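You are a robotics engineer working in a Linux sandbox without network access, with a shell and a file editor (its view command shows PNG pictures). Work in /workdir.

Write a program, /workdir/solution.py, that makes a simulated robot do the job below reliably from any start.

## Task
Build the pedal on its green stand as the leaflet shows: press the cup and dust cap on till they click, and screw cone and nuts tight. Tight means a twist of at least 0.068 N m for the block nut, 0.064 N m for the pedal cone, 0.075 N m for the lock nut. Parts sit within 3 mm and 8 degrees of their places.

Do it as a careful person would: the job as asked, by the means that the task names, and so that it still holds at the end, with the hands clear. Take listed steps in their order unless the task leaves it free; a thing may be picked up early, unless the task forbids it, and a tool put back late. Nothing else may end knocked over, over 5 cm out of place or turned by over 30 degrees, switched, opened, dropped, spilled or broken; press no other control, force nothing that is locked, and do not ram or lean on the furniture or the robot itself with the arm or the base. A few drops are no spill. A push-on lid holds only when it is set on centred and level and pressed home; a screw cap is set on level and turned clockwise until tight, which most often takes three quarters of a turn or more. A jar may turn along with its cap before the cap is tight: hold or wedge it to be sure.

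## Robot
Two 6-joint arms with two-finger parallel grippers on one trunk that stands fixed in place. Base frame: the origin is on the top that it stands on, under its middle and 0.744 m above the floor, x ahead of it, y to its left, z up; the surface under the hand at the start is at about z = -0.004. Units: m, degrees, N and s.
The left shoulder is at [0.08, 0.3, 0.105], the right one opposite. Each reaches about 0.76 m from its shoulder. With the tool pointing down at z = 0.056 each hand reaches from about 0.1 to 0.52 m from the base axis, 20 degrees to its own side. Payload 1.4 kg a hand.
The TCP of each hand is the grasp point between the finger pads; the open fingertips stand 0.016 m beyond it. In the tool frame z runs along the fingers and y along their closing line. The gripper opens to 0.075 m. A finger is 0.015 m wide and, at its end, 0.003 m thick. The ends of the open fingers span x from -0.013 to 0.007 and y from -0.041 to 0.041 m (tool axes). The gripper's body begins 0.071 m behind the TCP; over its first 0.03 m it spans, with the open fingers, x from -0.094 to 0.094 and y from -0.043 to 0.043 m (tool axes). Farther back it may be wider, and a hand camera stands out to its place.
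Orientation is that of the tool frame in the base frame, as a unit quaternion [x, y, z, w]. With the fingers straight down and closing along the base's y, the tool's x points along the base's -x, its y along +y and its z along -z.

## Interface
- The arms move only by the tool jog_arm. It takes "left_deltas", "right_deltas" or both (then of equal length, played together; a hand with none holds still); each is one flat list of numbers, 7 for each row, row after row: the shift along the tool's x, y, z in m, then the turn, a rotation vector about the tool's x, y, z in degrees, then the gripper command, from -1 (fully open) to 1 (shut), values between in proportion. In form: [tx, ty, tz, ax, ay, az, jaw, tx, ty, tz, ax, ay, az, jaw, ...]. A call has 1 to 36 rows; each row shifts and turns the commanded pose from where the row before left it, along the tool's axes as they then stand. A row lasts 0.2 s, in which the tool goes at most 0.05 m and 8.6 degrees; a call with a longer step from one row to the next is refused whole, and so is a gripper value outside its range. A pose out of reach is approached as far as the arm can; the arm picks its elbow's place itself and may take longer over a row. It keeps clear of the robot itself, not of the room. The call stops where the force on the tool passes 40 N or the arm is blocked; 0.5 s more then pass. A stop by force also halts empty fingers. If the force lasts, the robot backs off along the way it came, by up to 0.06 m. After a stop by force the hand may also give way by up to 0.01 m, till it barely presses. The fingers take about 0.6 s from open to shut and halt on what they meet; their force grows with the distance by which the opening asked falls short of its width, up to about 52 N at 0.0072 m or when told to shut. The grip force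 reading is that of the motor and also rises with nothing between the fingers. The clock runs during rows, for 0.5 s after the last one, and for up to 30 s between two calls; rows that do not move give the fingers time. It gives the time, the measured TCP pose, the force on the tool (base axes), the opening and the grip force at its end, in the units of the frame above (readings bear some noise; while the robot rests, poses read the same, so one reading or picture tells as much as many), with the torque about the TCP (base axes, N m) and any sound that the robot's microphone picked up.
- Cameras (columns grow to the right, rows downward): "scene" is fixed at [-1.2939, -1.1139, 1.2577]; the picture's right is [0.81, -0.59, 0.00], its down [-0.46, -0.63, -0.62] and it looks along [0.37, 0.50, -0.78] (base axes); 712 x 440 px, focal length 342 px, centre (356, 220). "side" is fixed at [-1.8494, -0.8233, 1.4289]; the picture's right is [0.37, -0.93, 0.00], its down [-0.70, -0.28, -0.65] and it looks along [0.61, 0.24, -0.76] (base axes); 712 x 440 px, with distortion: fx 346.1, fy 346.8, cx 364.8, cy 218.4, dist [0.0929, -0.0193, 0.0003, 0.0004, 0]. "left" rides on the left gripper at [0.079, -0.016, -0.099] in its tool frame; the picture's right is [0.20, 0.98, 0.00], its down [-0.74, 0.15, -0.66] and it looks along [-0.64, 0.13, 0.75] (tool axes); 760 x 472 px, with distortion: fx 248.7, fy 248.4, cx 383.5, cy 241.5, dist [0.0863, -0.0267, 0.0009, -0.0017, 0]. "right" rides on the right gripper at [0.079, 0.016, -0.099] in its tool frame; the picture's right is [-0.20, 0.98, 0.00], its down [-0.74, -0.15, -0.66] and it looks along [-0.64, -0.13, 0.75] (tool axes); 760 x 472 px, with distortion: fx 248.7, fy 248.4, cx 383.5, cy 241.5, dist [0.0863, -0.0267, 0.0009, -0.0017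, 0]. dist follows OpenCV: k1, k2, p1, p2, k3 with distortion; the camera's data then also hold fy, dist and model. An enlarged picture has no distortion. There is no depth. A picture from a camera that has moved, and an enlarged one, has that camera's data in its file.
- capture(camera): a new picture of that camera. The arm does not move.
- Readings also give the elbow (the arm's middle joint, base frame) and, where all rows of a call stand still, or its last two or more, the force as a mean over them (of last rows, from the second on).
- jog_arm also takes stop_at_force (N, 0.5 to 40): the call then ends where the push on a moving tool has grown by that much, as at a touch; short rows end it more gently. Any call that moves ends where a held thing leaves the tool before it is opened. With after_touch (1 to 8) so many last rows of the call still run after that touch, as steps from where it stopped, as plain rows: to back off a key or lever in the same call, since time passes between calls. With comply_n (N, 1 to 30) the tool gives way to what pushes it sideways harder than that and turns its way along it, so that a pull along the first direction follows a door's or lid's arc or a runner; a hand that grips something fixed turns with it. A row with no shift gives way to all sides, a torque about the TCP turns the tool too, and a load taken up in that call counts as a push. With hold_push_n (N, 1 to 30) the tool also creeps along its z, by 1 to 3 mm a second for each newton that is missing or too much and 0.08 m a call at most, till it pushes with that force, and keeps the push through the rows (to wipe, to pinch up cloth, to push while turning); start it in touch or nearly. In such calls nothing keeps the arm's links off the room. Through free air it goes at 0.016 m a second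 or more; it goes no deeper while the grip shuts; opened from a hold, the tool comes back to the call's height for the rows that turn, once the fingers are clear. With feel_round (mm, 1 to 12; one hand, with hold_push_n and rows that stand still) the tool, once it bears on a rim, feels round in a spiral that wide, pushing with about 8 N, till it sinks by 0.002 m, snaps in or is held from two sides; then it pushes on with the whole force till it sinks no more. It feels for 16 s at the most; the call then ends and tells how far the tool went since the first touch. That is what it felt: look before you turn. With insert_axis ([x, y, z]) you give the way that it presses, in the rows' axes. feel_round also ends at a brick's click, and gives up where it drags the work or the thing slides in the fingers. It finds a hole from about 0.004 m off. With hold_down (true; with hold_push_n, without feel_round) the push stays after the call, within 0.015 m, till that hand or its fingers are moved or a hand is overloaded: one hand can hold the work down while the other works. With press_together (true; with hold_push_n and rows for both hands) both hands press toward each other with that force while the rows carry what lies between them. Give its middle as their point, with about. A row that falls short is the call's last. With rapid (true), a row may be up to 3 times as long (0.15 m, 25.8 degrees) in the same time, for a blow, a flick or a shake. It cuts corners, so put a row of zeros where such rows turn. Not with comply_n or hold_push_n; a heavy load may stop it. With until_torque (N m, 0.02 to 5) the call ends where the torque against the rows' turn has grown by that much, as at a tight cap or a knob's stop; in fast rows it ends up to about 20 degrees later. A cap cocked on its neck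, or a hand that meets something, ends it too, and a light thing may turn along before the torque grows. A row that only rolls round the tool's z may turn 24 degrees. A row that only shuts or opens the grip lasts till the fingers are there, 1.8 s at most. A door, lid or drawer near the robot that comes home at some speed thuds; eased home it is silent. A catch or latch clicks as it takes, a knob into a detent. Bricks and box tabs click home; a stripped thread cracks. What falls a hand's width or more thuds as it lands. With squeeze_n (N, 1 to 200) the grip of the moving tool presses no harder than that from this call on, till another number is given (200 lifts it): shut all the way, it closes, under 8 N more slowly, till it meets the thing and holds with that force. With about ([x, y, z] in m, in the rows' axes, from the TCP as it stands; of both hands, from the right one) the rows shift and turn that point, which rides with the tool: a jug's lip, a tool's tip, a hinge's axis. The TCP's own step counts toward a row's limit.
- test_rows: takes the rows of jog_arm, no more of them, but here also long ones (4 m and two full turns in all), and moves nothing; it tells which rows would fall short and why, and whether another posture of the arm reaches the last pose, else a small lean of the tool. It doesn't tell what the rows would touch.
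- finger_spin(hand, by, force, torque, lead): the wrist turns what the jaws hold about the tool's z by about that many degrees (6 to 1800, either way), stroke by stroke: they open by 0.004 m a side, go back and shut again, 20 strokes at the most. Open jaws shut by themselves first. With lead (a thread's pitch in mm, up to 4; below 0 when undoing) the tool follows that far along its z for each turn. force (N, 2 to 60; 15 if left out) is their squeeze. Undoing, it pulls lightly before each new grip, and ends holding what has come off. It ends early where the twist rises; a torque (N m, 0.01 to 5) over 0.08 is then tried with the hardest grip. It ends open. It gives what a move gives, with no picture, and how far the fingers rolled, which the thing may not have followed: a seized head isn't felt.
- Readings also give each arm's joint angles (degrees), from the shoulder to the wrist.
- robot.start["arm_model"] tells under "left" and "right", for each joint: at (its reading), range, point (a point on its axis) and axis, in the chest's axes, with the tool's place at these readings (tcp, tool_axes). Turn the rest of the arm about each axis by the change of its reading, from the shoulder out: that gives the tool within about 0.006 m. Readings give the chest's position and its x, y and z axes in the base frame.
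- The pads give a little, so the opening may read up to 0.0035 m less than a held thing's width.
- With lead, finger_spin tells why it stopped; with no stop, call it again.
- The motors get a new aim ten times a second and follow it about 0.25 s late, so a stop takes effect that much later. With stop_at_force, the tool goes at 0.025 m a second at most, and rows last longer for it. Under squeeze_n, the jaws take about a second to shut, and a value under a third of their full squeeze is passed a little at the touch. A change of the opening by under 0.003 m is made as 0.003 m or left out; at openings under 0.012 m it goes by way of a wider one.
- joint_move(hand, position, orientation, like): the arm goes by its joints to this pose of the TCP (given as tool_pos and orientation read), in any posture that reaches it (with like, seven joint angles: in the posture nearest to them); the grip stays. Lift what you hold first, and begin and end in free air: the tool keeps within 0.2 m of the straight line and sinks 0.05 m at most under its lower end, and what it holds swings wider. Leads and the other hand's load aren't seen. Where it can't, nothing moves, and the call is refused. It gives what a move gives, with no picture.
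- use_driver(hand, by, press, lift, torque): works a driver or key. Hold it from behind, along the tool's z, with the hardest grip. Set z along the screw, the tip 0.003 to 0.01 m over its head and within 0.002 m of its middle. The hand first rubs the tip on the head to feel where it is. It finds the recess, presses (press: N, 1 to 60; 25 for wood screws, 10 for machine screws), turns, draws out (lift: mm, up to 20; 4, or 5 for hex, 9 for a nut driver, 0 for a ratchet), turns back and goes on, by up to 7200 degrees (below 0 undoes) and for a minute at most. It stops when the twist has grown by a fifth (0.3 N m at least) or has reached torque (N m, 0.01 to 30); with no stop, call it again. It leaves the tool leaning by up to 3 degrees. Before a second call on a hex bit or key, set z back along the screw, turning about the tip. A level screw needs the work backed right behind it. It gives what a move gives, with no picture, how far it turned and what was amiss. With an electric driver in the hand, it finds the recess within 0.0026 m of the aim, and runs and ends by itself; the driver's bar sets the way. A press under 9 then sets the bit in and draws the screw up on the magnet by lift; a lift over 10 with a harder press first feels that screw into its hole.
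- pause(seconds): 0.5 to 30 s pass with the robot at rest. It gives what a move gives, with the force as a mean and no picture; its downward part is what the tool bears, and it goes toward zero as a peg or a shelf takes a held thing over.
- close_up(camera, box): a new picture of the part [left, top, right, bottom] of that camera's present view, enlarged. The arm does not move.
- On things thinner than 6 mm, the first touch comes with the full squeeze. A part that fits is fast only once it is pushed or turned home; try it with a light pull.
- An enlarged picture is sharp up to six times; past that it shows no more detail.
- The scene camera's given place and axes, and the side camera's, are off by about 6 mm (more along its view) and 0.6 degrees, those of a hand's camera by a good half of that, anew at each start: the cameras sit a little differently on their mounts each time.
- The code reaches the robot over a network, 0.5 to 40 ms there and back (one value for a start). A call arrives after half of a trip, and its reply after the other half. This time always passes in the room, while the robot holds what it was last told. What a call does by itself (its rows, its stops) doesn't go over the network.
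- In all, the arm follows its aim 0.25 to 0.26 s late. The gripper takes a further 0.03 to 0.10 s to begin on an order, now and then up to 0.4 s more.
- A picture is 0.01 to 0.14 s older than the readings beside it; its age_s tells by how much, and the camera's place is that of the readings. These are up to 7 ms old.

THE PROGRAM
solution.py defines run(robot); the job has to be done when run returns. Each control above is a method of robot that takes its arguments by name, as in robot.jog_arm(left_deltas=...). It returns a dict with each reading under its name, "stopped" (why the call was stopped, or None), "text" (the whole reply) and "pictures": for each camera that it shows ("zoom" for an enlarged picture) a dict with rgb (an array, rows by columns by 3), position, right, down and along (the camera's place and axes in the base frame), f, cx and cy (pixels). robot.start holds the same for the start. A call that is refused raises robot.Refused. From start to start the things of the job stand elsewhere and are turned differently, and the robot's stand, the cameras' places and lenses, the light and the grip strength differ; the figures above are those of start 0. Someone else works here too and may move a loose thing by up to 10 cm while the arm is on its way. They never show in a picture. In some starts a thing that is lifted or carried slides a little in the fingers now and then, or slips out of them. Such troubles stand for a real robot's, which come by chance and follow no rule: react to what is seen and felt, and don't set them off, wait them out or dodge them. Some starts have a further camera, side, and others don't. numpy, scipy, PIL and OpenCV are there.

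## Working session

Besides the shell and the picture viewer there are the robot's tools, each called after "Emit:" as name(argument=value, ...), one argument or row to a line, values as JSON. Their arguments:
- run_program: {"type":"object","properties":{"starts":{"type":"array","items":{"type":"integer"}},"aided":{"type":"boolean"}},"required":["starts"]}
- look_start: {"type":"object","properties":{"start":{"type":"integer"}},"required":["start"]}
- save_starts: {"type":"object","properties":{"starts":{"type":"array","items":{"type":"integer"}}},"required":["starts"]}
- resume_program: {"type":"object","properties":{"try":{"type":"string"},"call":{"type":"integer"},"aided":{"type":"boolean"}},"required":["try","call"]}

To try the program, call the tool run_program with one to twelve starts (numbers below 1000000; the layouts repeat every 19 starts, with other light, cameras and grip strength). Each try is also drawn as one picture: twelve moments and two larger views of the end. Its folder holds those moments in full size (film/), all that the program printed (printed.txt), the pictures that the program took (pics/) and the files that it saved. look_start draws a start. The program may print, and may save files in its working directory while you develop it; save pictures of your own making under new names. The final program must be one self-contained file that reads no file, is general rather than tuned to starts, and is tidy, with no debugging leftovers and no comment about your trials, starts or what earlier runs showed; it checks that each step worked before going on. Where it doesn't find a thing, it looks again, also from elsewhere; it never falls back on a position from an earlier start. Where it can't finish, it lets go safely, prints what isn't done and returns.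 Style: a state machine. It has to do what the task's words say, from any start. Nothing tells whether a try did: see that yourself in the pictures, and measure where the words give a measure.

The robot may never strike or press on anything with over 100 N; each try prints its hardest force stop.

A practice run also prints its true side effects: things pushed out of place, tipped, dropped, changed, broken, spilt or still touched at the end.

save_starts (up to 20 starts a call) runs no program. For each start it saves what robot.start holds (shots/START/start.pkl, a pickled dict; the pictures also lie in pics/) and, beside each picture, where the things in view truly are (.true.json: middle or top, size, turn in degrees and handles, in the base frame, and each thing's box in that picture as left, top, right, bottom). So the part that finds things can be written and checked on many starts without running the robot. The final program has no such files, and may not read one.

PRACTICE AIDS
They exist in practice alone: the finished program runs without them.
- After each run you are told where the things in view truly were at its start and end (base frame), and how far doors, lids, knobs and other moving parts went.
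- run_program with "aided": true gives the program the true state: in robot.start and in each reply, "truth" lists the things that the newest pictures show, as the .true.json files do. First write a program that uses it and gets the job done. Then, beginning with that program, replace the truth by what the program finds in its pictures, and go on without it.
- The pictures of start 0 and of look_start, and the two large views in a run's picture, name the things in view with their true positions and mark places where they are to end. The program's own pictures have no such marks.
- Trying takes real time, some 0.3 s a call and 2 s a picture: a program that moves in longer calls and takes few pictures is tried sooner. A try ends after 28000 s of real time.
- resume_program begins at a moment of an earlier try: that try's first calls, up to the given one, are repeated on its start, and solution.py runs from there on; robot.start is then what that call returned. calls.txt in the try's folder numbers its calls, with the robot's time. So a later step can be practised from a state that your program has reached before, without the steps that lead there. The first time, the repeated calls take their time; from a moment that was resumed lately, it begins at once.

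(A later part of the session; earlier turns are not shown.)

```bash
cd /workdir; cat src/i_gauge.py; sed -n 95,240p src/c_kit.py; dev/lg 044_start261 | sed -n '1,110p' | grep -i -B1 -A1 "cap" | cut -c1-200
```

```text
from h_cell import *


# ---------------------------------------------------------------- measuring

def slip(part, size):
    """The doubt about a held part that may have slid and turned between the pads."""
    carry, turn = lever(part.frame[:3, 3] - PAD), np.array([6, 9, 6] if part.kind.swivels else [1.2, 2, 1.2])
    return carry @ spread(size * np.array([1, 0.3, 1]) * MM, np.minimum(size * turn, 12) * DEG) @ carry.T


def coppery(view, frame):
    """Whether the washer's colour shows at frame; by its outline alone, the bare cone can pass for it."""
    rings = [radius * level(turn * DEG) + z * EZ for radius, z in ((6.2, 1.45), (8.1, 0.75)) for turn in ALL_ROUND]
    points = apply(frame, np.array(rings) * MM)
    pixels = view.project(points[~hidden(points, view.eye, [(STAND, HERE), (WASHER.shape, frame)], 0)])
    return len(pixels) > 0 and np.percentile(view.sample(view.tone, pixels[None])[0, :, 1], 65) > 0.5


class Gauge:
    """A Kalman filter over the slack of both arms and the pose of one part, fed with close pictures."""
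    SLACK = spread(1.5 * MM, 0.35 * DEG)
    PLAY = 0.09 * DEG
    JITTER = spread(0.06 * MM, 0.02 * DEG)
    RANGING = 0.012  # the share by which a thing's size in one picture may mislead about its distance
    OWN_RANGING = 0.2  # for a small part in the camera's own hand, where every picture misleads alike
    PIVOTS = (0, -10, 10, -20, 20, -32, 32, -45, 45)
    TIPS = np.array([(0, 0, 165), (-26, 0, 148), (26, 0, 148), (-26, 0, 122), (26, 0, 122)]) * MM

    def __init__(self, cell):
        self.cell = cell
        self.covariance = block_diag(self.SLACK, self.SLACK, self.SLACK)
        self.marks = {arm: -np.inf for arm in cell.arms}
        self.part = self.doubt = None
        self.firm = False  # whether the holder's own camera last saw the part sit where it should

    def _slot(self, arm):
        return slice(0, 6) if arm is self.cell.arms[0] else slice(6, 12)

    def _carried(self, arm, frame):
        """How the state moves a frame that rides with an arm's hand."""
        rows = np.zeros((6, 18))
        if arm:
            rows[:, self._slot(arm)] = lever(frame[:3, 3] - arm.hand[:3, 3])
        return rows

    def _catch_up(self, part):
        """Allows for the arms' moves since the last picture, and for a new part or a new doubt about it."""
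        if part and (part is not self.part or part.doubt is not self.doubt):
            self.covariance = block_diag(self.covariance[:12, :12], part.doubt)
        self.part = part
        for arm in self.cell.arms:
            slot, kept = self._slot(arm), np.exp((self.marks[arm] - arm.travelled) / (250 * MM))
            play = arm.real.jacobian(arm.angles)[1] * self.PLAY * (kept < 1)
            self.covariance[slot] *= kept
            self.covariance[:, slot] *= kept
            self.covariance[slot, slot] += (1 - kept ** 2) * self.SLACK + play @ play.T + self.JITTER
            self.marks[arm] = arm.travelled

    def _fit(self, arm, view, bodies, guesses, rows):
        """Fits bodies at one of the guessed frames, which the state moves as rows tell."""
        view.frame = arm.hand @ arm.mount
        points = view.outline(placed(bodies, guesses[0]))[0]
        anchor = apply(inverse(guesses[0]), points.mean(axis=0)) if len(points) else bodies[0][0].middle
        doubt = rows @ self.covariance @ rows.T + self.JITTER / 10
        carry, sight = lever(guesses[0][:3, :3] @ anchor)[:3], apply(guesses[0], anchor) - view.eye
        reach = 3 * np.sqrt(np.linalg.eigvalsh(carry @ doubt @ carry.T)[-1]) / norm(sight)
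        doubt[:3, :3] += np.outer(sight, sight) * self.RANGING ** 2
        fit = best_fit(view, bodies, guesses, min(6 + reach * view.focal[0], 150), lambda _: doubt, 3, anchor)
        self.told = "%.2f/%d %s" % (fit.score, fit.count, "" if fit.info is None else (carry @ difference(fit.frame, fit.expected) / MM).round(1))  # DEV
        return fit if fit.count >= 25 else Fit(fit.frame)

    def _absorb(self, fit, rows):
        gain = self.covariance @ rows.T @ inverse(fit.doubt)
        change = gain @ difference(fit.frame, fit.expected)
        self.covariance = self.covariance - gain @ (fit.doubt - inverse(inverse(fit.doubt) + fit.info)) @ gain.T
        for arm in self.cell.arms:
            arm.slack = arm.slack + change[self._slot(arm)]
        self.part.frame = nudged(self.part.frame, change[12:])
        self.part.doubt = self.doubt = self.covariance[12:, 12:].copy()

    def _blockers(self, without):
        hands = [body for arm in self.cell.arms for body in arm.hand_bodies(arm.hand, arm.width)[:3]]
        parts = [part for part in self.cell.parts if part.frame is not None and part not in without]
        return hands + [(part.shape, part.place) for part in parts]

    def _see_pedal(self, arm, view):
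        built = [part for part in self.cell.parts if part.step and part.kind in (PLATE, CUP) and part is not self.part]
        bodies, rows = [(STAND, HERE), *((part.shape, part.frame) for part in built)], -self._carried(arm, HERE)
        view.blockers = self._blockers(built)
        fit = self._fit(arm, view, bodies, [HERE], rows)
        trace("   pedal", view.n, arm.side, self.told)  # DEV
        if fit.score > 0.35:
            self._absorb(fit, rows)
        elif fit.count > 100:
            self.loosen(arm, 0.7)

    def _see_part(self, arm, view, variations):
        part = self.part
        view.blockers = [(STAND, HERE), *self._blockers([part])]
        rows = self._carried(part.holder, part.place) - self._carried(arm, part.place)
        rows[:, 12:] = np.kron(np.eye(2), part.holder.hand[:3, :3] if part.holder else np.eye(3))
        fit = self._fit(arm, view, [(part.shape, HERE)], [part.place @ each for each in variations], rows)
        if fit.score and arm is part.holder and part.shape.radius < 12 * MM:
            sight = np.r_[apply(fit.frame, part.shape.middle) - view.eye, 0, 0, 0]
            fit.doubt = fit.doubt + np.outer(sight, sight) * self.OWN_RANGING ** 2
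        trace("   part ", view.n, arm.side, self.told)  # DEV
        wanted = 0.75 * max(part.kind.clarity, part.clarity.get(arm, 0))
        if part.holder and fit.score < wanted:
            fit = self._find_again(arm, view, rows, fit)
        if arm is part.holder:
            self.firm = fit.score >= 0.85 * wanted
        if fit.score < 0.62 * part.kind.clarity or part.step and part.kind is WASHER and not coppery(view, fit.frame):
            return False
        part.frame = part.frame @ inverse(part.place) @ fit.expected
        part.clarity[arm] = fit.score
        self._absorb(fit, rows)
        return True

    def _find_again(self, arm, view, rows, poor):
        """A clearly better fit, for a held part that has slid or a hand that is off; else the poor one."""
        part, hand, kept = self.part, self.part.holder.hand, self.covariance
        firm = self.firm and arm is not part.holder
        blind = part.holder if arm is not part.holder and part.kind in (BARREL, BLOCK) else None  # these hide the stand
        self.covariance = kept + block_diag(*(4 * self.SLACK * (each is blind) for each in self.cell.arms),
                                            slip(part, 1 if firm else 3))
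        pivoted = [turned(part.place, hand[:3, 1] * turn * DEG, apply(hand, PAD))
                   for turn in ([0] if firm else self.PIVOTS)]
        fit = self._fit(arm, view, [(part.shape, HERE)], pivoted, rows)
        trace("   slid?", view.n, arm.side, self.told)  # DEV
        if fit.merit > poor.merit + 0.08 and (arm is part.holder or fit.merit > max(poor.merit + 0.15, 0.55)):
            return fit
        self.covariance = kept
        return poor

    def loosen(self, arm, size):
        """Adds to the doubt about where an arm is."""
        self._catch_up(self.part)
        self.covariance[self._slot(arm), self._slot(arm)] += size ** 2 * self.SLACK

    def inspect(self, arm, part, variations=(HERE,)):
        """Improves a part's pose with one arm's camera, and tells whether the part shows there."""
        self._catch_up(part)
        corners, slot = apply(part.place, part.shape.corners), self._slot(arm).start
        doubt = part.doubt[0, 0] + self.covariance[slot, slot] * (arm is not part.holder)
        distance = norm(corners.mean(axis=0) - arm.camera().eye)
        view = arm.look(corners, border=arm.lens["f"] * (4 * MM + 3 * np.sqrt(doubt)) / distance)
        return self._see_part(arm, view, variations)

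    def measure(self, part, arms, variations=(HERE,)):
        """Improves the pose of a part on or over the pedal, and tells with which arms' cameras it shows."""
        self._catch_up(part)
        corners = apply(part.place, part.shape.corners[(part.shape.corners[:, 2] < 30 * MM) | bool(part.step)])
        arms = [arm for arm in arms if arm.faces(corners)]
        views = {arm: arm.look(np.vstack([corners, self.TIPS]), border=15) for arm in arms}
        seen = []
        for arm in sorted(arms, key=lambda arm: arm is not part.holder):
            if arm is not part.holder:
                self._see_pedal(arm, views[arm])
            if self._see_part(arm, views[arm], variations):
                seen.append(arm)
        if part.holder in views:
            self._see_pedal(part.holder, views[part.holder])
        trace("  at", part.place[:3, 3] / MM, "lean", part.place[:2, 2] / DEG, "yaw", round(heading(part.place[:3, 0]) / DEG, 1), "in hand", part.frame[:3, 3] / MM, part.frame[:3, 2].round(3))  # DEV
        return seen

    def teach(self, arm):
        """Lets an arm's linkage take over what is known of its slack."""
        hand, carry, slot = arm.hand, lever(arm.camera().eye - arm.hand[:3, 3]), self._slot(arm)
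        arm.learn(arm.angles, hand @ arm.mount, np.linalg.inv(carry @ self.covariance[slot, slot] @ carry.T))
        arm.slack = difference(hand, arm.real.forward(arm.angles))
    return shape


def nut_shape(flats, height, bore):
    return Shape(0.5).prism(hexagon(flats), 0, height).ring(bore, 0).ring(bore, height)


def cage_shape():
    shape = Shape(0.6).lathe([(8.83, 1.65), (8.83, 2.35)]).ring(4.5, 1.65).ring(4.5, 2.35)
    for k in range(11):
        shape.ball(6.8 * level(k * 2 * np.pi / 11) + 2 * EZ, 1.83)
    return shape


@dataclass(frozen=True)
class Band:
    """A place on a part where fingers can close. Sizes in mm, angles in degrees."""
    width: float
    turns: Sequence  # the turns about the part's axis at which they can
    lowest: float  # how far down the fingertips reach when they come from above
    highest: float  # and how far up when they come from below
    x: float = 0.0
    cost: float = 0.0  # how much less sure the hold is


@dataclass(frozen=True, eq=False)
class Kind:
    """A kind of part. Its frame lies in the middle of its underside as it is built in."""
    name: str
    shape: Shape
    folds: int  # how many turns about its axis look alike; 0 if all do
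    reversible: bool
    rests: Sequence  # the tilts of its axis at which it can lie, in degrees
    bands: Sequence
    clarity: float  # the share of its edges that a picture of it usually shows
    squeeze: float = 18.0
    last_resorts: Sequence = ()  # further bands, for a part that lies at the very end of an arm's reach

    @property
    def height(self):
        return self.shape.box[1][2]

    @property
    def thin(self):
        return self.height < 5 * MM

    @property
    def keyed(self):
        """Whether its turn about its axis matters on the pedal."""
        return self.folds in (2, 4)

    @property
    def swivels(self):
        """Whether it turns between the pads at the least touch."""
        return self.thin and not self.keyed

    def spins(self, spacing):
        """Turns about its axis, about spacing apart, that make it look different."""
        count = round(2 * np.pi / self.folds / spacing) if self.folds else 1
        return [pose(axes=rotation(EZ * 2 * np.pi * (k - count // 2) / max(count * self.folds, 1)))
                for k in range(count)]

    def attitudes(self, tilt, spacing):
        """Its frames at one tilt for all headings, with its middle over the origin and its lowest point at z = 0."""
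        tilted = pose(axes=rotation(EY * tilt * DEG))
        if tilt % 180 == 0:
            frames = [spin @ tilted for spin in self.spins(spacing)]
        else:
            frames = [pose(axes=rotation(EZ * yaw)) @ tilted @ roll for roll in self.spins(45 * DEG)[::-1]
                      for yaw in np.arange(0, np.pi * (2 - self.reversible), spacing)]
        middle, corners = self.shape.middle, self.shape.corners
        return [shifted(frame, -np.r_[apply(frame, middle)[:2], apply(frame, corners)[:, 2].min()]) for frame in frames]


ALL_ROUND, FOUR_FLATS, SIX_FLATS = range(0, 360, 15), range(0, 360, 90), range(30, 360, 60)
BARREL = Kind("barrel", Shape(1).lathe([(8.73, 0), (8.73, 80)]).ring(6.63, 0).ring(6.63, 80),
              0, True, (0, 90), [Band(17.5, ALL_ROUND, 55, 25)], 0.68, 30)
BLOCK = Kind("tread block", block_shape(), 4, True, (0, 90),
             [Band(23, FOUR_FLATS, 55, 25), Band(23, FOUR_FLATS, 68, 12, cost=0.5), Band(23, FOUR_FLATS, 60, 20, -5, 1),
              Band(27.6, range(45, 360, 90), 55, 25, cost=2)], 0.78, 35,
             [Band(width, range(turn, 360, 90), 69, None, 8, 3)
              for turn, width in ((0, 23), (15, 25), (28, 26), (62, 26), (75, 25))])
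PLATE = Kind("end plate", plate_shape(), 2, True, (0,),
             [Band(18.4, (0, 180), -under, 2.5 + under, x, cost)
              for under, cost in ((5, 0), (-0.2, 3)) for x in (-21, 21)], 0.7,
             last_resorts=[Band(28, (turn, turn + 180), -5, 7.5, cost=1) for turn in (-28, -14, 14, 28)])
NUT = Kind("block nut", nut_shape(10, 6.9, 2.76), 6, True, (0, 90),
           [Band(10, SIX_FLATS, -1, 8), Band(10, SIX_FLATS, 1, 6, cost=0.5)], 0.7)
CUP = Kind("cup", Shape(0.8).lathe([(6.4, 0), (6.4, 6), (13, 6), (13, 8)]).tube(9.77, 11.1, 8, 14).ring(4.9, 0),
           0, False, (0, 180, 42, 108),
           [Band(22.2, ALL_ROUND, 10, None), Band(26, ALL_ROUND, None, 13, cost=0.5)], 0.58)
CAGE = Kind("ball cage", cage_shape(), 11, True, (0,),
            [Band(17.6, ALL_ROUND, -3.5, 7.5), Band(17.6, ALL_ROUND, 0.4, 3.6, cost=0.5)], 0.54)
CONE = Kind("cone",
            Shape(0.6).prism(hexagon(14), 2.6, 9.4).lathe([(5.5, 0), (8.55, 2.6)]).ring(4.23, 9.4).ring(4.23, 0),
            6, False, (0, 180, 103), [Band(14, SIX_FLATS, 3.2, None), Band(17, ALL_ROUND, None, 5, cost=0.5)], 0.6)
WASHER = Kind("washer", Shape(0.5).lathe([(8, 0.2), (8, 1.35)]).ring(4.22, 0.2).ring(4.22, 1.35),
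              0, True, (0,), [Band(16, ALL_ROUND, -5, 6.5), Band(16, ALL_ROUND, 0.1, 1.5, cost=0.5)], 0.56)
LOCK_NUT = Kind("lock nut", nut_shape(12, 6.5, 4.18), 6, True, (0, 90),
                [Band(12, SIX_FLATS, 0.5, 6), Band(12, SIX_FLATS, 1.5, 5, cost=0.5)], 0.62)
CAP = Kind("dust cap", Shape(0.8).lathe([(13, 0), (13, 22), (10.65, 26)], smooth=(1,)).ring(11.9, 0),
           0, False, (0, 180, 90), [Band(26, ALL_ROUND, 8, 14)], 0.6, 25)


@dataclass(frozen=True, eq=False)
class Step:
    """One step of the leaflet. Lengths in mm."""
    kind: Kind
    x: float  # which of the two rods and the spindle takes the part
    mouths: tuple  # the heights at which it has to find its way over or into something
    rest: float  # the height to which it slides
    seat: float  # the height at which it ends
    peg: tuple  # where the board has a peg for it
    fixing: str = None
    hold: Band = None  # where the fingers screw, press or straighten it
    floor: float = 0.0  # and how low their tips may come for that
    torque: float = 0.0

    @property
    def pegged(self):
        """Whether the part is kept on its peg, rather than left about."""
        return self.kind not in (BLOCK, CUP, CAP)

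    def frame(self, height=None, yaw=0.0):
        return pose((self.x * MM, 0, self.seat * MM if height is None else height), rotation(EZ * yaw))

    def held_at(self, height, yaw):
        """The frame for the fingers to go by when the part is at this height."""
        return self.frame(max(height, (self.floor - self.hold.lowest) * MM), yaw)


STEPS = [Step(BARREL, 0, (165,), 55.5, 55.5, (-115, 50, 0)),
         Step(BLOCK, -26, (148,), 55.5, 55.5, (-235, 50, 0), hold=Band(23, FOUR_FLATS, 71, None)),
         Step(BLOCK, 26, (148,), 55.5, 55.5, (-175, 50, 0), hold=Band(23, FOUR_FLATS, 71, None)),
         Step(PLATE, 0, (165, 148), 135.5, 135.5, (-150, -45, 9)),
         Step(NUT, -26, (148,), 143, 138, (-240, -70, 6), "screw", Band(10, SIX_FLATS, -1, None), 139.4, 0.068),
         Step(NUT, 26, (148,), 143, 138, (-240, -20, 6), "screw", Band(10, SIX_FLATS, -1, None), 139.4, 0.068),
         Step(CUP, 0, (165,), 134, 132, (110, 50, 4), "press", Band(22.2, ALL_ROUND, 10.4, None)),
         Step(CAGE, 0, (165,), 141, 141, (170, 50, 8)),
         Step(CONE, 0, (165,), 150.6, 144.7, (230, 50, 5), "screw", Band(14, SIX_FLATS, 3.5, None), 148, 0.064),
         Step(WASHER, 0, (165,), 154.6, 154.6, (110, -40, 9)),
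         Step(LOCK_NUT, 0, (165,), 162, 156.5, (170, -40, 6), "screw", Band(12, SIX_FLATS, -1, None), 158.2, 0.075),
         Step(CAP, 0, (165, 146), 142.4, 140.2, (230, -40, 0), "press", Band(0, ALL_ROUND, 27, None))]


@dataclass(eq=False)
 patch 40 [94. 95. 8.] ['cup0 1.3 (m0.5 e1.0 f0.5 o0.00)', 'cup180 1.2 (m0.4 e1.0 f0.5 o0.00)']
 patch 41 [213. 120. 8.] ['dust cap90 1.2 (m0.5 e0.8 f0.9 o0.06)', 'cone103 0.4 (m0.3 e0.4 f0.9 o0.36)']
 FOUND ball cage [170.0 48.2 11.3] [-0. -0. 1.]
--
 visit [0.2 -0.0 0.0] r 265
 patch 52 [224. 122. 8.] ['dust cap90 1.3 (m0.5 e1.0 f0.8 o0.06)', 'cone103 0.5 (m0.3 e0.5 f0.9 o0.46)']
 FOUND dust cap [221.7 131.7 -2.4] [-0.1 -0.9 0.1]
 visit [-0.2 0.0 0.0] l 247
```

```bash
cd /workdir; for r in runs/044_start*; do echo $r $(tail -1 $r/log.txt); done; n=$(grep -n "== FIX block nut" runs/044_start255/log.txt | head -1 | cut -d: -f1); dev/lg 044_start255 | sed -n "$n,+75p" | cut -c1-170
```

```text
runs/044_start248 [2448 3378s 6065w 531c p622] END
runs/044_start249 [2147 3162s 5875w 497c p538] END
runs/044_start250 [2136 3135s 5526w 483c p522] END
runs/044_start251 [1987 2896s 5266w 440c p497] END
runs/044_start252 [2250 3190s 6110w 473c p564] END
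runs/044_start253 [2227 3268s 6034w 521c p555] END
runs/044_start254 [2296 3253s 6091w 490c p550] END
runs/044_start255 [1206 1857s 2922w 590c p335] END
runs/044_start257 [2315 3212s 6233w 472c p577] END
runs/044_start258 [2205 3271s 5971w 506c p511] END
runs/044_start259 [3631 9664s 10958w 3908c p1374] END
runs/044_start261 [3276 4241s 8604w 734c p898] END
[934 1376s 2413w 508c p280] == FIX block nut
 turning l lean 28.000000000000007 192.3242907139453 45.0
 pedal 280 l 0.69/441 [-8.8 4. 2.7]
 part 280 l 0.81/114 [-2.5 -0.2 -2.3]
 at [-26. -0.1 142.6] lean [0.0 -0.2] yaw -29.9 
 pedal 281 l 0.71/455 [-4. 0.5 0.4]
 part 281 l 0.83/118 [-1.3 -0.3 -1.1]
 at [-26. -0.1 142.5] lean [0.0 -0.2] yaw -29.3 
 pedal 282 l 0.67/391 [6. -3.4 -1.7]
 part 282 l 0.59/21 [0.7 -0.1 0.6]
 at [-26. 0. 142.5] lean [0. 0.] yaw -29.3 
 pedal 283 l 0.65/395 [4.4 -1.6 1.7]
 part 283 l 0.73/199 [0.3 -0.9 1.]
 at [-26.1 -0.2 142.8] lean [-0.0 -0.1] yaw -28.4 
 pedal 284 l 0.73/421 [-5.1 4.6 -1.1]
 part 284 l 0.71/119 [-2.4 -1.1 -1.3]
 at [-25.9 -0.0 143.0] lean [-0.0 -0.0] yaw -28.1 
 pedal 285 l 0.74/339 [-0.1 -0. -0.2]
 part 285 l 0.73/128 [-1.6 -0.6 -1.]
 at [-25.9 -0.0 143.0] lean [0.0 -0.0] yaw -27.3 
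 shut 192 0.0104 16.2 
 turned 170 0.0096 13.4 0.11
 load [9.5 -7.3 6.8] [-0.2 -0.9 0.1 -2.0 -0.5 -1.2] slack [3.3 -1.9 -0.0 -0.4 -0.2 0.0] enough 0.228 pad [-19.6 -4.5 148.1]
 turned 147 0.0096 13.9 0.12
 load [9. -5.9 6.7] [-0.1 -1.1 0.3 -2.1 -0.8 -1.1] slack [3.3 -1.9 -0.0 -0.4 -0.2 0.0] enough 0.228 pad [-20.3 -5.1 147.8]
 pedal 286 l 0.69/384 [-2. 0.2 1.1]
 part 286 l 0.75/195 [-1.8 -0.8 -1.4]
 at [-25.9 -0.0 142.8] lean [0.0 -0.0] yaw -6.4 
 shut 192 0.0104 12.4 
 turned 170 0.0096 9.4 0.11
 load [8.6 -7.4 6.8] [-0.3 -1.2 0.7 -2.1 -0.8 -1.3] slack [5.7 -1.9 -0.7 -0.6 -0.2 0.2] enough 0.228 pad [-20.5 -3.9 148.7]
 turned 147 0.0096 9.2 0.09
 load [8.1 -4.8 5.5] [-0.1 -1.1 0.5 -1.9 -0.5 -1.0] slack [5.7 -1.9 -0.7 -0.6 -0.2 0.2] enough 0.228 pad [-20.7 -3.5 148.4]
 pedal 287 l 0.67/385 [0.3 0.4 0.7]
 part 287 l 0.73/201 [-1.1 -0.5 -0.7]
 at [-25.9 -0.0 142.7] lean [0.0 -0.0] yaw -5.3 
 shut 192 0.0163 7.3 
 pedal 288 l 0.58/331 [-1.5 -1.9 -0.]
 part 288 l 0.75/179 [-1.3 -0.1 -1.1]
 at [-26.0 0.2 142.3] lean [0.0 0.1] yaw 0.4 
 shut 192 0.0104 14.6 LIFTED
 turned 170 0.0096 11.7 0.11
 load [9.5 -7.6 7.4] [-0.3 -1.6 1.1 -1.8 -0.9 -1.2] slack [7.0 -0.6 -1.3 -0.2 -0.4 0.2] enough 0.228 pad [-22.5 -1.9 149.4]
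 turned 147 0.0096 10.5 0.12
 load [10.1 -6.8 6.6] [-0.4 -1.3 0.6 -1.5 -0.7 -1.3] slack [7.0 -0.6 -1.3 -0.2 -0.4 0.2] enough 0.228 pad [-21.5 -0.7 149.0]
 pedal 289 l 0.60/337 [0.6 1. -0.]
 part 289 l 0.73/201 [-0.4 0.5 -0.]
 at [-26.0 0.2 142.0] lean [-0.0 0.1] yaw -0.4 
 shut 192 0.0096 9.1 
 turned 147 0.0096 8.9 0.11
 load [9.2 -6.7 7.1] [-0.3 -1.1 0.8 -2.6 -0.7 -1.3] slack [5.5 -2.2 -2.0 0.1 -0.5 0.2] enough 0.228 pad [-19.0 -4.9 148.3]
 pedal 290 l 0.71/337 [-1.4 0.2 -0.8]
 part 290 l 0.77/195 [-1.5 -0.5 -0.6]
 at [-26.0 0.0 142.0] lean [-0.0 -0.0] yaw -4.3 
 shut 192 0.0096 11.2 
 turned 147 0.0096 11.0 0.09
 load [8.8 -6.6 5.9] [-0.2 -0.8 0.2 -1.8 -0.7 -1.6] slack [6.2 -2.8 -1.8 0.2 -0.7 0.1] enough 0.228 pad [-20.3 -3.7 147.9]
[1001 1473s 2592w 519c p291] SETBACK FIX Setback('the l arm cannot swing round the block nut')
[1001 1473s 2592w 519c p291] == RECOVER block nut
 sight 291 l 0.6 [0.2 -1.1 -0.6 0.4 0.3 0.1]
 stand moved 0.6392971254076062 [0.2 0.7 0. 0. 0. -0.1]
[1010 1488s 2604w 521c p292] == DECIDE block nut
[1010 1488s 2604w 521c p292] == CHECK block nut
 released
 pedal 292 l 0.63/200 [-0.4 1.1 -0.3]
 part 292 l 0.79/201 [-0.9 0.7 -0.1]
 at [-25.9 0.2 142.2] lean [-0.3 0.4] yaw -4.2 
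[1011 1488s 2605w 521c p293] == FIX block nut
 turning l lean 28.000000000000007 187.3616723618034 40.00000000000001
 pedal 293 l 0.78/426 [-8.9 2.9 0.5]
 part 293 l 0.79/92 [-3.9 0.5 -4.]
 at [-25.9 0.1 142.0] lean [-0.0 0.1] yaw -2.7 
[1016 1503s 2618w 524c p294] SETBACK FIX Setback('the l arm cannot reach')
[1016 1503s 2618w 524c p294] == RECOVER block nut
 sight 294 l 0.7 [-0.6 -1.1 0.3 0. 0.2 -0.2]
 stand moved 0.7018788383428848 [0.9 0.8 0. 0. 0. 0.1]
```

```bash
cd /workdir; cat src/j_plan.py
```

```text
from i_gauge import *


# ---------------------------------------------------------------- choosing grips

@dataclass(eq=False)
class Grip:
    """A way to hold a part: its pose in the hand, and the band by which it is held."""
    frame: np.ndarray
    band: Band
    cost: float = 0.0

    @property
    def width(self):
        return self.band.width * MM

    def moved(self, by):
        return Grip(self.frame @ by, self.band, self.cost)

    def hand(self, place):
        return place @ inverse(self.frame)


@dataclass(eq=False)
class Descent:
    """A straight approach to a part's place, from the motor angles above to those below; way points back along it."""
    arm: Arm
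    grip: Grip
    place: np.ndarray
    opening: float
    above: np.ndarray
    below: np.ndarray
    cost: float
    way: np.ndarray
    skew: float = 0.0  # how far the closing fingers are to swing a lying part round

    @property
    def yaw(self):
        return heading(self.place[:3, 0])

    @property
    def hand(self):
        return self.grip.hand(self.place)

    def hand_at(self, part):
        """The hand's pose for the part where it is now. It does not follow a round part's turn about its axis."""
        place = skewed(part, part.place, self.skew)
        hand, axis = self.grip.hand(place), place[:3, 2] * (self.grip.band.turns == ALL_ROUND)
        return turned(hand, axis * (difference(self.hand, hand)[3:] @ axis), place[:3, 3])


def cheapest(choices):
    return min(filter(None, choices), key=lambda choice: choice.cost, default=None)


def grip_at(band, edge, lean, cost=0.0):
    """The grip whose fingertips reach to the height edge of a part, and lean by that angle from its axis."""
    axes = hand_axes(0, lean)
    reach = (TIP_CORNERS - PAD) @ axes[2]
    height = edge - (reach.min() if abs(lean) <= np.pi / 2 else reach.max())
    return Grip(inverse(pose((band.x * MM, 0, height) - axes @ PAD, axes)), band, cost)


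def grips(bands, leans):
    for band, lean in itertools.product(bands, leans):
        edge, best = (band.lowest, 35) if abs(lean) <= 90 else (band.highest, -155)
        if edge is not None:
            grip = grip_at(band, edge * MM, lean * DEG, band.cost + abs(wrap((lean - best) * DEG)))
            yield grip.moved(pose(axes=rotation(-EZ * band.turns[0] * DEG)))


def grip_of(part):
    return Grip(part.frame, part.band)


def around(grip):
    """The opening at which the fingers pass around a part's corners."""
    return 1.1 * grip.width + 6.5 * MM


def turned_over(kind):
    return pose(2 * kind.shape.middle[2] * EZ, rotation(EX * np.pi))


def skewed(part, place, skew):
    return turned(place, EZ * skew, apply(place, part.shape.middle))


def variants(kind, grip):
    """The grips that hold a part just as this one does, for all that can be told."""
    turned_ones = [grip.moved(pose(axes=rotation(EZ * (grip.band.turns[0] - turn) * DEG))) for turn in grip.band.turns]
    return turned_ones + [each.moved(turned_over(kind)) for each in turned_ones if kind.reversible]


def parting_way(hand, other):
    """The way by which a hand leaves another one without sweeping its fingers sideways through what both hold."""
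    way = other[:3, 2] - hand[:3, 2]
    return unit(way - hand[:3, 1] * (way @ hand[:3, 1]))


def upright_grip(kind, grip):
    """The same grip with a reversible part counted as standing the way up that suits the hand."""
    return grip.moved(turned_over(kind)) if kind.reversible and grip.frame[:3, 2] @ (0.5, 0, 1) > 0 else grip


class Planner:
    """Finds grips, and poses for them, that the arms reach with room to spare."""
    MARGIN = 4.5 * DEG
    HOVER = 22 * MM
    LEANS = (35, 27, 42, 18, 50, 60, 70, 80, 90, 8, -5, -20)
    ODD_LEANS = (-35, -50, -65, -80, -100, -115, -125, -135, -150, -165, 180, 165, 150, 135, 125, 115, 105)
    MEETING_RANGE = (0, -40, 45, -60, 35, -105), (100, 50, 150, 75, 145, 105)

    def __init__(self, cell):
        self.cell = cell
        self.postures = cell.random.uniform(*self.MEETING_RANGE, (15000, 6)) * DEG
        self.daring = False  # whether plans may use up most of that room

    def strain(self, arm, angles):
        """How awkward a posture is; after a setback also how far it is out of favour, by chance."""
        near_limit = max(0.0, 1 - arm.real.margin(angles) / (12 * DEG))
        stretched = np.interp(angles[2] / DEG, (0, 32, 48, 57), (5, 1.2, 0.16, 0))
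        whim = 0.15 * min(self.cell.setbacks, 3) * self.cell.random.random()
        return near_limit + stretched + 0.25 * (angles[4] - np.pi / 2) ** 2 + 0.15 * angles[5] ** 2 + whim

    def crowding(self, arm, angles, hand, opening, without=()):
        """How close a posture comes to things, or None if it is too close."""
        camera, least = (CAMERA_CASE, 2.5) if self.daring else (CAMERA_ROOM, 8)
        bodies, links = arm.hand_bodies(hand, opening, camera), arm.link_bodies(angles)
        floor, furniture, small = self.cell.floor, self.cell.furniture, self.cell.small_things(without)
        return tightness((bodies[:2], floor, 0, 1), (bodies[:2], small, 0.8, 5), (bodies[:2], furniture, least / 2, 12),
                         (bodies[2:], floor + small + self.cell.plinths, least, 20), (bodies, links[:1], 15, 30),
                         (bodies[2:] + links, furniture, least + 4, 30), (links[1:], floor + small, least + 4, 25),
                         (bodies + links[1:], arm.twin.link_bodies(arm.PARKED)[:1], 30, 70))

    def descent(self, arm, grip, place, opening, rises, without=(), way=EZ):
        """The way to a place from the farthest of rises (least, most) that the arm can make."""
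        hand = grip.hand(place)
        angles = below = arm.reach(hand)
        cost = 0.0
        for rise in np.unique(np.r_[np.arange(0, rises[1], 12 * MM), rises]):
            raised = shifted(hand, rise * way)
            higher = None if angles is None else arm.reach(raised, angles)
            crowding = None if higher is None else self.crowding(arm, higher, raised, opening, without)
            if crowding is None:
                if rise <= rises[0]:
                    return None
                cost += 6 * (rises[1] - rise)
                break
            angles, cost = higher, max(cost, crowding + self.strain(arm, higher))
        return Descent(arm, grip, place, opening, angles, below, cost + grip.cost, way)

    def easiest(self, arm, options, work_out, enough=3):
        """The best descent for the (grip, place) options, of which those with easy postures are tried first."""
        postures = [(arm.reach(grip.hand(place)), grip, place) for grip, place in options]
        postures = sorted((p for p in postures if p[0] is not None), key=lambda p: self.strain(arm, p[0]))
        return cheapest(itertools.islice(filter(None, (work_out(grip, place) for _, grip, place in postures)), enough))

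    def picking(self, arm, part, grip, place, skew=0.0):
        """The way down to a part that lies at place, or that is to lie there."""
        def work_out(variant, _):
            for spare in (22, 14, 8):
                opening = min(grip.width + spare * MM + part.kind.height * abs(np.sin(skew)), arm.WIDEST)
                descent = self.descent(arm, variant, place, opening, (least, max(least, 115 * MM)), [part])
                if descent:
                    eye = (descent.hand @ arm.mount)[:3, 3] + 20 * MM * EZ
                    unseen = hidden(apply(place, part.shape.corners), eye, self.cell.things([part])[2:], 0).mean()
                    awry = abs(skew) + max(0.0, abs(descent.hand[2, 1]) - 0.1) + max(0.0, descent.hand[2, 2] + 0.45)
                    return replace(descent, cost=descent.cost + 2 * unseen + (22 - spare) / 20 + 3 * awry, skew=skew)
            return None

        place = skewed(part, place, skew)
        least = 175 * MM - place[2, 3] if apply(place, part.shape.corners)[:, 2].min() > 50 * MM else 35 * MM
        hands = [(variant, variant.hand(place)) for variant in variants(part.kind, grip)]
        slant, tilt = np.array((30, 76) if self.daring else (12, 62)) * DEG
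        return self.easiest(arm, [(variant, place) for variant, hand in hands
                                  if abs(hand[2, 1]) < np.sin(slant) and hand[2, 2] < -np.cos(tilt)], work_out)

    def forgiving(self, descent):
        """Whether the start of a descent stays within reach if the part turns a little between the pads."""
        hand = descent.arm.real.forward(descent.above)
        pivoted = [turned(hand, hand[:3, 1] * turn * DEG, apply(hand, PAD)) for turn in (-7, 7)]
        return all(descent.arm.reach(each, descent.above) is not None for each in pivoted)

    def placing(self, arm, step, grip, part):
        """The way down the step's rod or spindle, as far as the fingers can go along."""
        def work_out(_, place):
            for drop in np.unique(np.minimum([0, 2, 4, 7, 10, 15], max(0, step.mouths[-1] - 3 - step.rest))) * MM:
                rise = step.mouths[0] * MM + self.HOVER - place[2, 3] - drop
                descent = self.descent(arm, grip, shifted(place, drop * EZ), grip.width + 5 * MM, (rise, rise), [part])
                if descent:
                    descent.cost += drop / (60 * MM if step.kind.thin else 8 * MM) + 0.5 * (not self.forgiving(descent))
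                    return descent
            return None

        folds = step.kind.folds if step.kind.keyed else 24
        return self.easiest(arm, [(grip, step.frame(step.rest * MM, 2 * np.pi * k / folds)) for k in range(folds)],
                            work_out, 2)

    def delivering(self, part, step):
        """The way onto the pedal for a part that is held; one that swivels may come to it aslant."""
        turns = np.array([0, -10, 10, -20, 20, -30, 30] if part.kind.swivels else [0]) * DEG
        held = (Grip(turned(part.frame, EY * turn, part.frame[:3, 3]), part.band) for turn in turns)
        return next(filter(None, (self.placing(part.holder, step, grip, part) for grip in held)), None)

    def building(self, part, step):
        """The (arm, grip) pairs that can build a part in, with the cost of that in the grip; the best first."""
        descents = filter(None, (self.placing(arm, step, grip, part)
                                 for arm in self.cell.arms for grip in grips(part.kind.bands, self.LEANS)))
        return [(d.arm, Grip(d.grip.frame, d.grip.band, d.cost)) for d in sorted(descents, key=lambda d: d.cost)]

    def direct(self, part, place, building):
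        """The best descent to a part with one of the grips in which it can be built in."""
        best = None
        for arm, grip in building:
            if best is None or grip.cost + 0.3 < best.cost:
                best = cheapest([best, self.picking(arm, part, grip, place)])
        return best

    def meeting(self, giver, part, held, grip):
        """(How tight it is, the way of approach in the giver's hand) if one hand is to take what the other holds."""
        hand, cost = grip.hand(held.frame), 0.0
        mine = giver.hand_bodies(HERE, held.width) + giver.hand_bodies(HERE, held.width + 12 * MM)
        way, retreat = parting_way(hand, HERE), parting_way(HERE, hand)
        for gap, spare in (*((-gap * retreat, 0) for gap in (0, 10, 30)), *((gap * way, 18) for gap in (0, 8, 20, 45))):
            theirs = giver.twin.hand_bodies(shifted(hand, gap * MM), grip.width + spare * MM)
            tight = tightness((theirs[:2], mine[:2] + mine[4:6], 2, 8), (theirs[2:], mine[2:6], 12, 40),
                              (theirs[:2], mine[2:4], 12, 30))
            if tight is None:
                return None
            cost = max(cost, tight)
        unseen = hidden(apply(held.frame, part.shape.corners), (hand @ giver.twin.mount)[:3, 3], mine[:4], 0).mean()
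        return cost + 2 * unseen, way

    def handing(self, giver, part, held, building):
        """The giver's motor angles, and the other arm's descent, for taking over a part in the grip held; or None."""
        def traits(hands):
            return np.hstack([hands[:, :3, 3], 0.15 * hands[:, :3, 0], 0.15 * hands[:, :3, 2]])

        taker = giver.twin
        meetings = [(variant, self.meeting(giver, part, held, variant))
                    for arm, grip in building if arm is taker for variant in variants(part.kind, grip)]
        meetings = sorted(((Grip(grip.frame, grip.band, grip.cost + meeting[0]), meeting[1])
                           for grip, meeting in meetings if meeting), key=lambda meeting: meeting[0].cost)
        if not meetings:
            return None
        offers, takes = (np.array([arm.real.forward(angles) for angles in self.postures]) for arm in (giver, taker))
        handy, tree, choices = np.nonzero(np.abs(offers[:, 2, 3] - 0.3) < 0.12)[0], KDTree(traits(takes)), []
        for grip, way in meetings[:24]:
            for index in handy[np.argsort(tree.query(traits(offers[handy] @ grip.hand(held.frame)))[0])[:6]]:
                angles, offer = self.postures[index], offers[index]
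                descent = self.descent(taker, grip, offer @ held.frame, grip.width + 18 * MM, (40 * MM, 60 * MM),
                                       [part], offer[:3, :3] @ way)
                if descent and self.apart(giver, angles, descent):
                    choices.append((descent.cost + self.strain(giver, angles), angles, descent))
        return min(choices, key=lambda choice: choice[0])[1:] if choices else None

    def apart(self, giver, angles, descent):
        """Whether the giver, at these motor angles, is clear of all things and of the arm that takes over."""
        taker, hand, links = descent.arm, descent.hand, giver.link_bodies(angles)
        mine, theirs = giver.hand_bodies(giver.real.forward(angles), 40 * MM), taker.link_bodies(descent.below)
        tight = tightness((mine, self.cell.things() + links[:1] + theirs, 45, 46), (mine, [(CLUTTER, HERE)], 25, 26),
                          (links, self.cell.things()[2:] + theirs + taker.hand_bodies(hand, 40 * MM), 25, 26))
        return tight is not None and giver.allowed_beside(angles, (descent.below, descent.above))

    def clearings(self, part):
        """Free spots on the board, those first that are roomy and lie within easy reach of both arms."""
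        grid = np.array(list(itertools.product(range(-230, 231, 10), range(-80, 81, 10), [0]))) * MM
        spots, things = apply(self.cell.board, grid), self.cell.small_things([part])
        room = np.min([shape.box_gap(apply(inverse(frame), spots)) for shape, frame in things], axis=0)
        room -= part.shape.radius
        cost = sum((np.linalg.norm(spots - arm.foot, axis=1) - 0.3) ** 2 for arm in self.cell.arms) + (room < 18 * MM)
        spots = spots[[index for index in np.argsort(cost) if room[index] > 3 * MM]]
        while len(spots):
            yield spots[0]
            spots = spots[np.linalg.norm(spots - spots[0], axis=1) > 50 * MM]

    def setting_down(self, arm, part, held, building=None, drop=0.0):
        """A descent that lays a part on the board; with building, so that it can then be built in without more ado."""
        for spot, tilt in itertools.product(itertools.islice(self.clearings(part), 8), part.kind.rests):
            for attitude in part.kind.attitudes(tilt, 30 * DEG):
                descent = self.picking(arm, part, held, shifted(attitude, spot + drop * EZ))
                if descent and (building is None or self.direct(part, descent.place, building)):
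                    return descent
        return None

    def putting_away(self, part):
        """Any descent that lays a held part on the board, from just above it if the fingertips reach under the part."""
        descents = (self.setting_down(part.holder, part, grip_of(part), drop=drop * MM) for drop in (0, 4, 8))
        return next(filter(None, descents), None)

    def fetching(self, parts, building):
        """The one of the parts, and the descent to it, by which it gets to the pedal with the least regripping."""
        direct = {self.direct(part, part.frame, building): part for part in parts}
        if any(direct):
            return direct[cheapest(direct)], cheapest(direct)
        bands, leans, skews = parts[0].kind.bands, self.LEANS + self.ODD_LEANS, [0]
        if self.daring:
            bands = [*bands, *parts[0].kind.last_resorts]
            leans, skews = range(-178, 181, 2), (0, -7, 7, -15, 15, -30, 30)
        taken = {self.picking(arm, part, grip, part.frame, skew * DEG): part for part in parts for arm in self.cell.arms
                 for grip in grips(bands, leans) for skew in (skews if abs(part.frame[2, 2]) < 0.5 else [0])}
        pickings = sorted(filter(None, taken), key=lambda descent: descent.cost - 0.7 * descent.grip.cost)
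        for sequel, descent in itertools.product((self.handing, self.setting_down), pickings[:8]):
            if sequel(descent.arm, taken[descent], descent.grip, building):
                return taken[descent], descent
        return taken[cheapest(taken)], cheapest(taken)

    # screwing and pressing

    def stack(self, step):
        """The parts that the fingertips come close to, by design, while they fix a part."""
        return [part for part in self.cell.parts if part.step and (part.step.x == step.x or part.kind is PLATE)]

    def fixing(self, arm, part, grip, azimuth):
        """The way down to a part on the pedal for open fingers that lean toward azimuth."""
        place = part.step.held_at(part.frame[2, 3], azimuth)
        rise = 180 * MM - apply(grip.hand(place), TIP_CORNERS)[:, 2].min()
        return self.descent(arm, grip, place, around(grip), (rise, rise), self.stack(part.step))

    def holding(self, part):
        """The best descent for a grip on a part that is on the pedal."""
        def work_out(grip, place):
            return self.fixing(arm, part, grip, heading(place[:3, 0]))

        hold, found = part.step.hold, []
        for arm, lean in itertools.product(self.cell.arms, np.array([12, 20, 28, 36, 45]) * DEG):
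            options = [(grip_at(hold, hold.lowest * MM, lean, 2 * lean), part.step.frame(part.frame[2, 3], turn * DEG))
                       for turn in hold.turns]
            found.append(self.easiest(arm, options, work_out))
        return cheapest(found)

    def turning(self, part):
        """The best (descent to a nut, angle through which the hand can swing, half of it to either side)."""
        step, choices = part.step, []
        flanks = apply(step.frame(), np.array([(0, 3.5, 5), (0, -3.5, 5)]) * MM)
        for arm, lean in itertools.product(self.cell.arms, np.array([14, 21, 28, 36, 45]) * DEG):
            grip, arc = grip_at(step.hold, step.hold.lowest * MM, lean), []
            for azimuth in heading(-arm.foot) + np.arange(-90, 91, 5) * DEG:
                angles = arm.reach(grip.hand(shifted(step.held_at(part.frame[2, 3], azimuth), 3 * MM * EZ)))
                lowest, crowding = grip.hand(step.held_at(0, azimuth)), None
                if arm.real.margin(angles) > self.MARGIN:
                    crowding = self.crowding(arm, angles, lowest, around(grip), self.stack(step))
                arc = [] if crowding is None else [*arc, (azimuth, crowding + 0.3 * self.strain(arm, angles))]
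                shown = not STAND.hides(flanks, (lowest @ arm.mount)[:3, 3], 0).any()
                for first in range(len(arc) - 5 if shown or not step.x else 0):
                    span, worst = azimuth - arc[first][0], max(cost for _, cost in arc[first:])
                    choices.append((worst + 3 / span + lean, arm, grip, azimuth, span))
        for _, arm, grip, azimuth, span in sorted(choices, key=lambda choice: choice[0]):
            descent = self.fixing(arm, part, grip, azimuth - span / 2)
            if descent:
                return descent, span
        return None, 0.0
```

```bash
cd /workdir/dev; PYTHONPATH=.:$PYTHONPATH python3 ov.py 044_start255 280 281 282 283 284 293 -c3 -s0.7 -g; cd ..; n=$(grep -n "== FIX block nut" runs/044_start255/log.txt | sed -n 3p | cut -d: -f1); dev/lg 044_start255 | sed -n "$n,\$p" | grep -A1 "turning" | grep -v "^--" | cut -c1-100; ls runs/044_start255/ck*
```

```text
 turning l lean 28.000000000000007 187.3616723618034 40.00000000000001
 pedal 296 l 0.79/440 [-9.5 1. 0.3]
 turning l lean 28.000000000000007 192.4398313527748 45.00000000000002
 short [30.8 47.4 18.2 84.4 104.1 28.7] [30.3 45.7 19.9 80.8 103.5 28.2]
 turning l lean 28.000000000000007 192.4398313527748 45.00000000000002
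 pedal 302 l 0.78/436 [-10.6 -1.8 0.4]
 turning l lean 28.000000000000007 192.4398313527748 45.00000000000002
 pedal 305 l 0.79/444 [-8.8 0.8 0.4]
 turning l lean 28.000000000000007 192.4398313527748 45.00000000000002
 pedal 308 l 0.77/444 [-10.9 -1.8 0.2]
 turning l lean 28.000000000000007 192.4398313527748 45.00000000000002
 pedal 311 l 0.78/450 [-9.5 0.8 0.5]
 turning l lean 28.000000000000007 192.4398313527748 45.00000000000002
 pedal 318 l 0.78/428 [-11.9 -1.7 0.2]
 turning l lean 28.000000000000007 192.4398313527748 45.00000000000002
 pedal 321 l 0.78/443 [-9.2 0.7 0.3]
 turning l lean 28.000000000000007 192.4398313527748 45.00000000000002
 pedal 324 l 0.78/457 [-11.2 -1.6 0.7]
 turning l lean 28.000000000000007 192.4398313527748 45.00000000000002
 pedal 327 l 0.78/451 [-9.4 0.8 0.4]
 turning l lean 28.000000000000007 192.4398313527748 45.00000000000002
 pedal 330 l 0.78/439 [-10.4 -1.9 0.3]
 turning l lean 28.000000000000007 192.33877589027549 45.00000000000002
 pedal 334 l 0.77/433 [-9.9 3.3 0.5]
runs/044_start255/ck1010.pkl
runs/044_start255/ck1023.pkl
runs/044_start255/ck103.pkl
runs/044_start255/ck1039.pkl
runs/044_start255/ck1053.pkl
runs/044_start255/ck1067.pkl
runs/044_start255/ck1081.pkl
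runs/044_start255/ck1094.pkl
runs/044_start255/ck1113.pkl
runs/044_start255/ck1131.pkl
runs/044_start255/ck1145.pkl
runs/044_start255/ck1159.pkl
runs/044_start255/ck1172.pkl
runs/044_start255/ck1190.pkl
runs/044_start255/ck287.pkl
runs/044_start255/ck298.pkl
runs/044_start255/ck429.pkl
runs/044_start255/ck488.pkl
runs/044_start255/ck545.pkl
runs/044_start255/ck584.pkl
runs/044_start255/ck588.pkl
runs/044_start255/ck713.pkl
runs/044_start255/ck717.pkl
runs/044_start255/ck838.pkl
```

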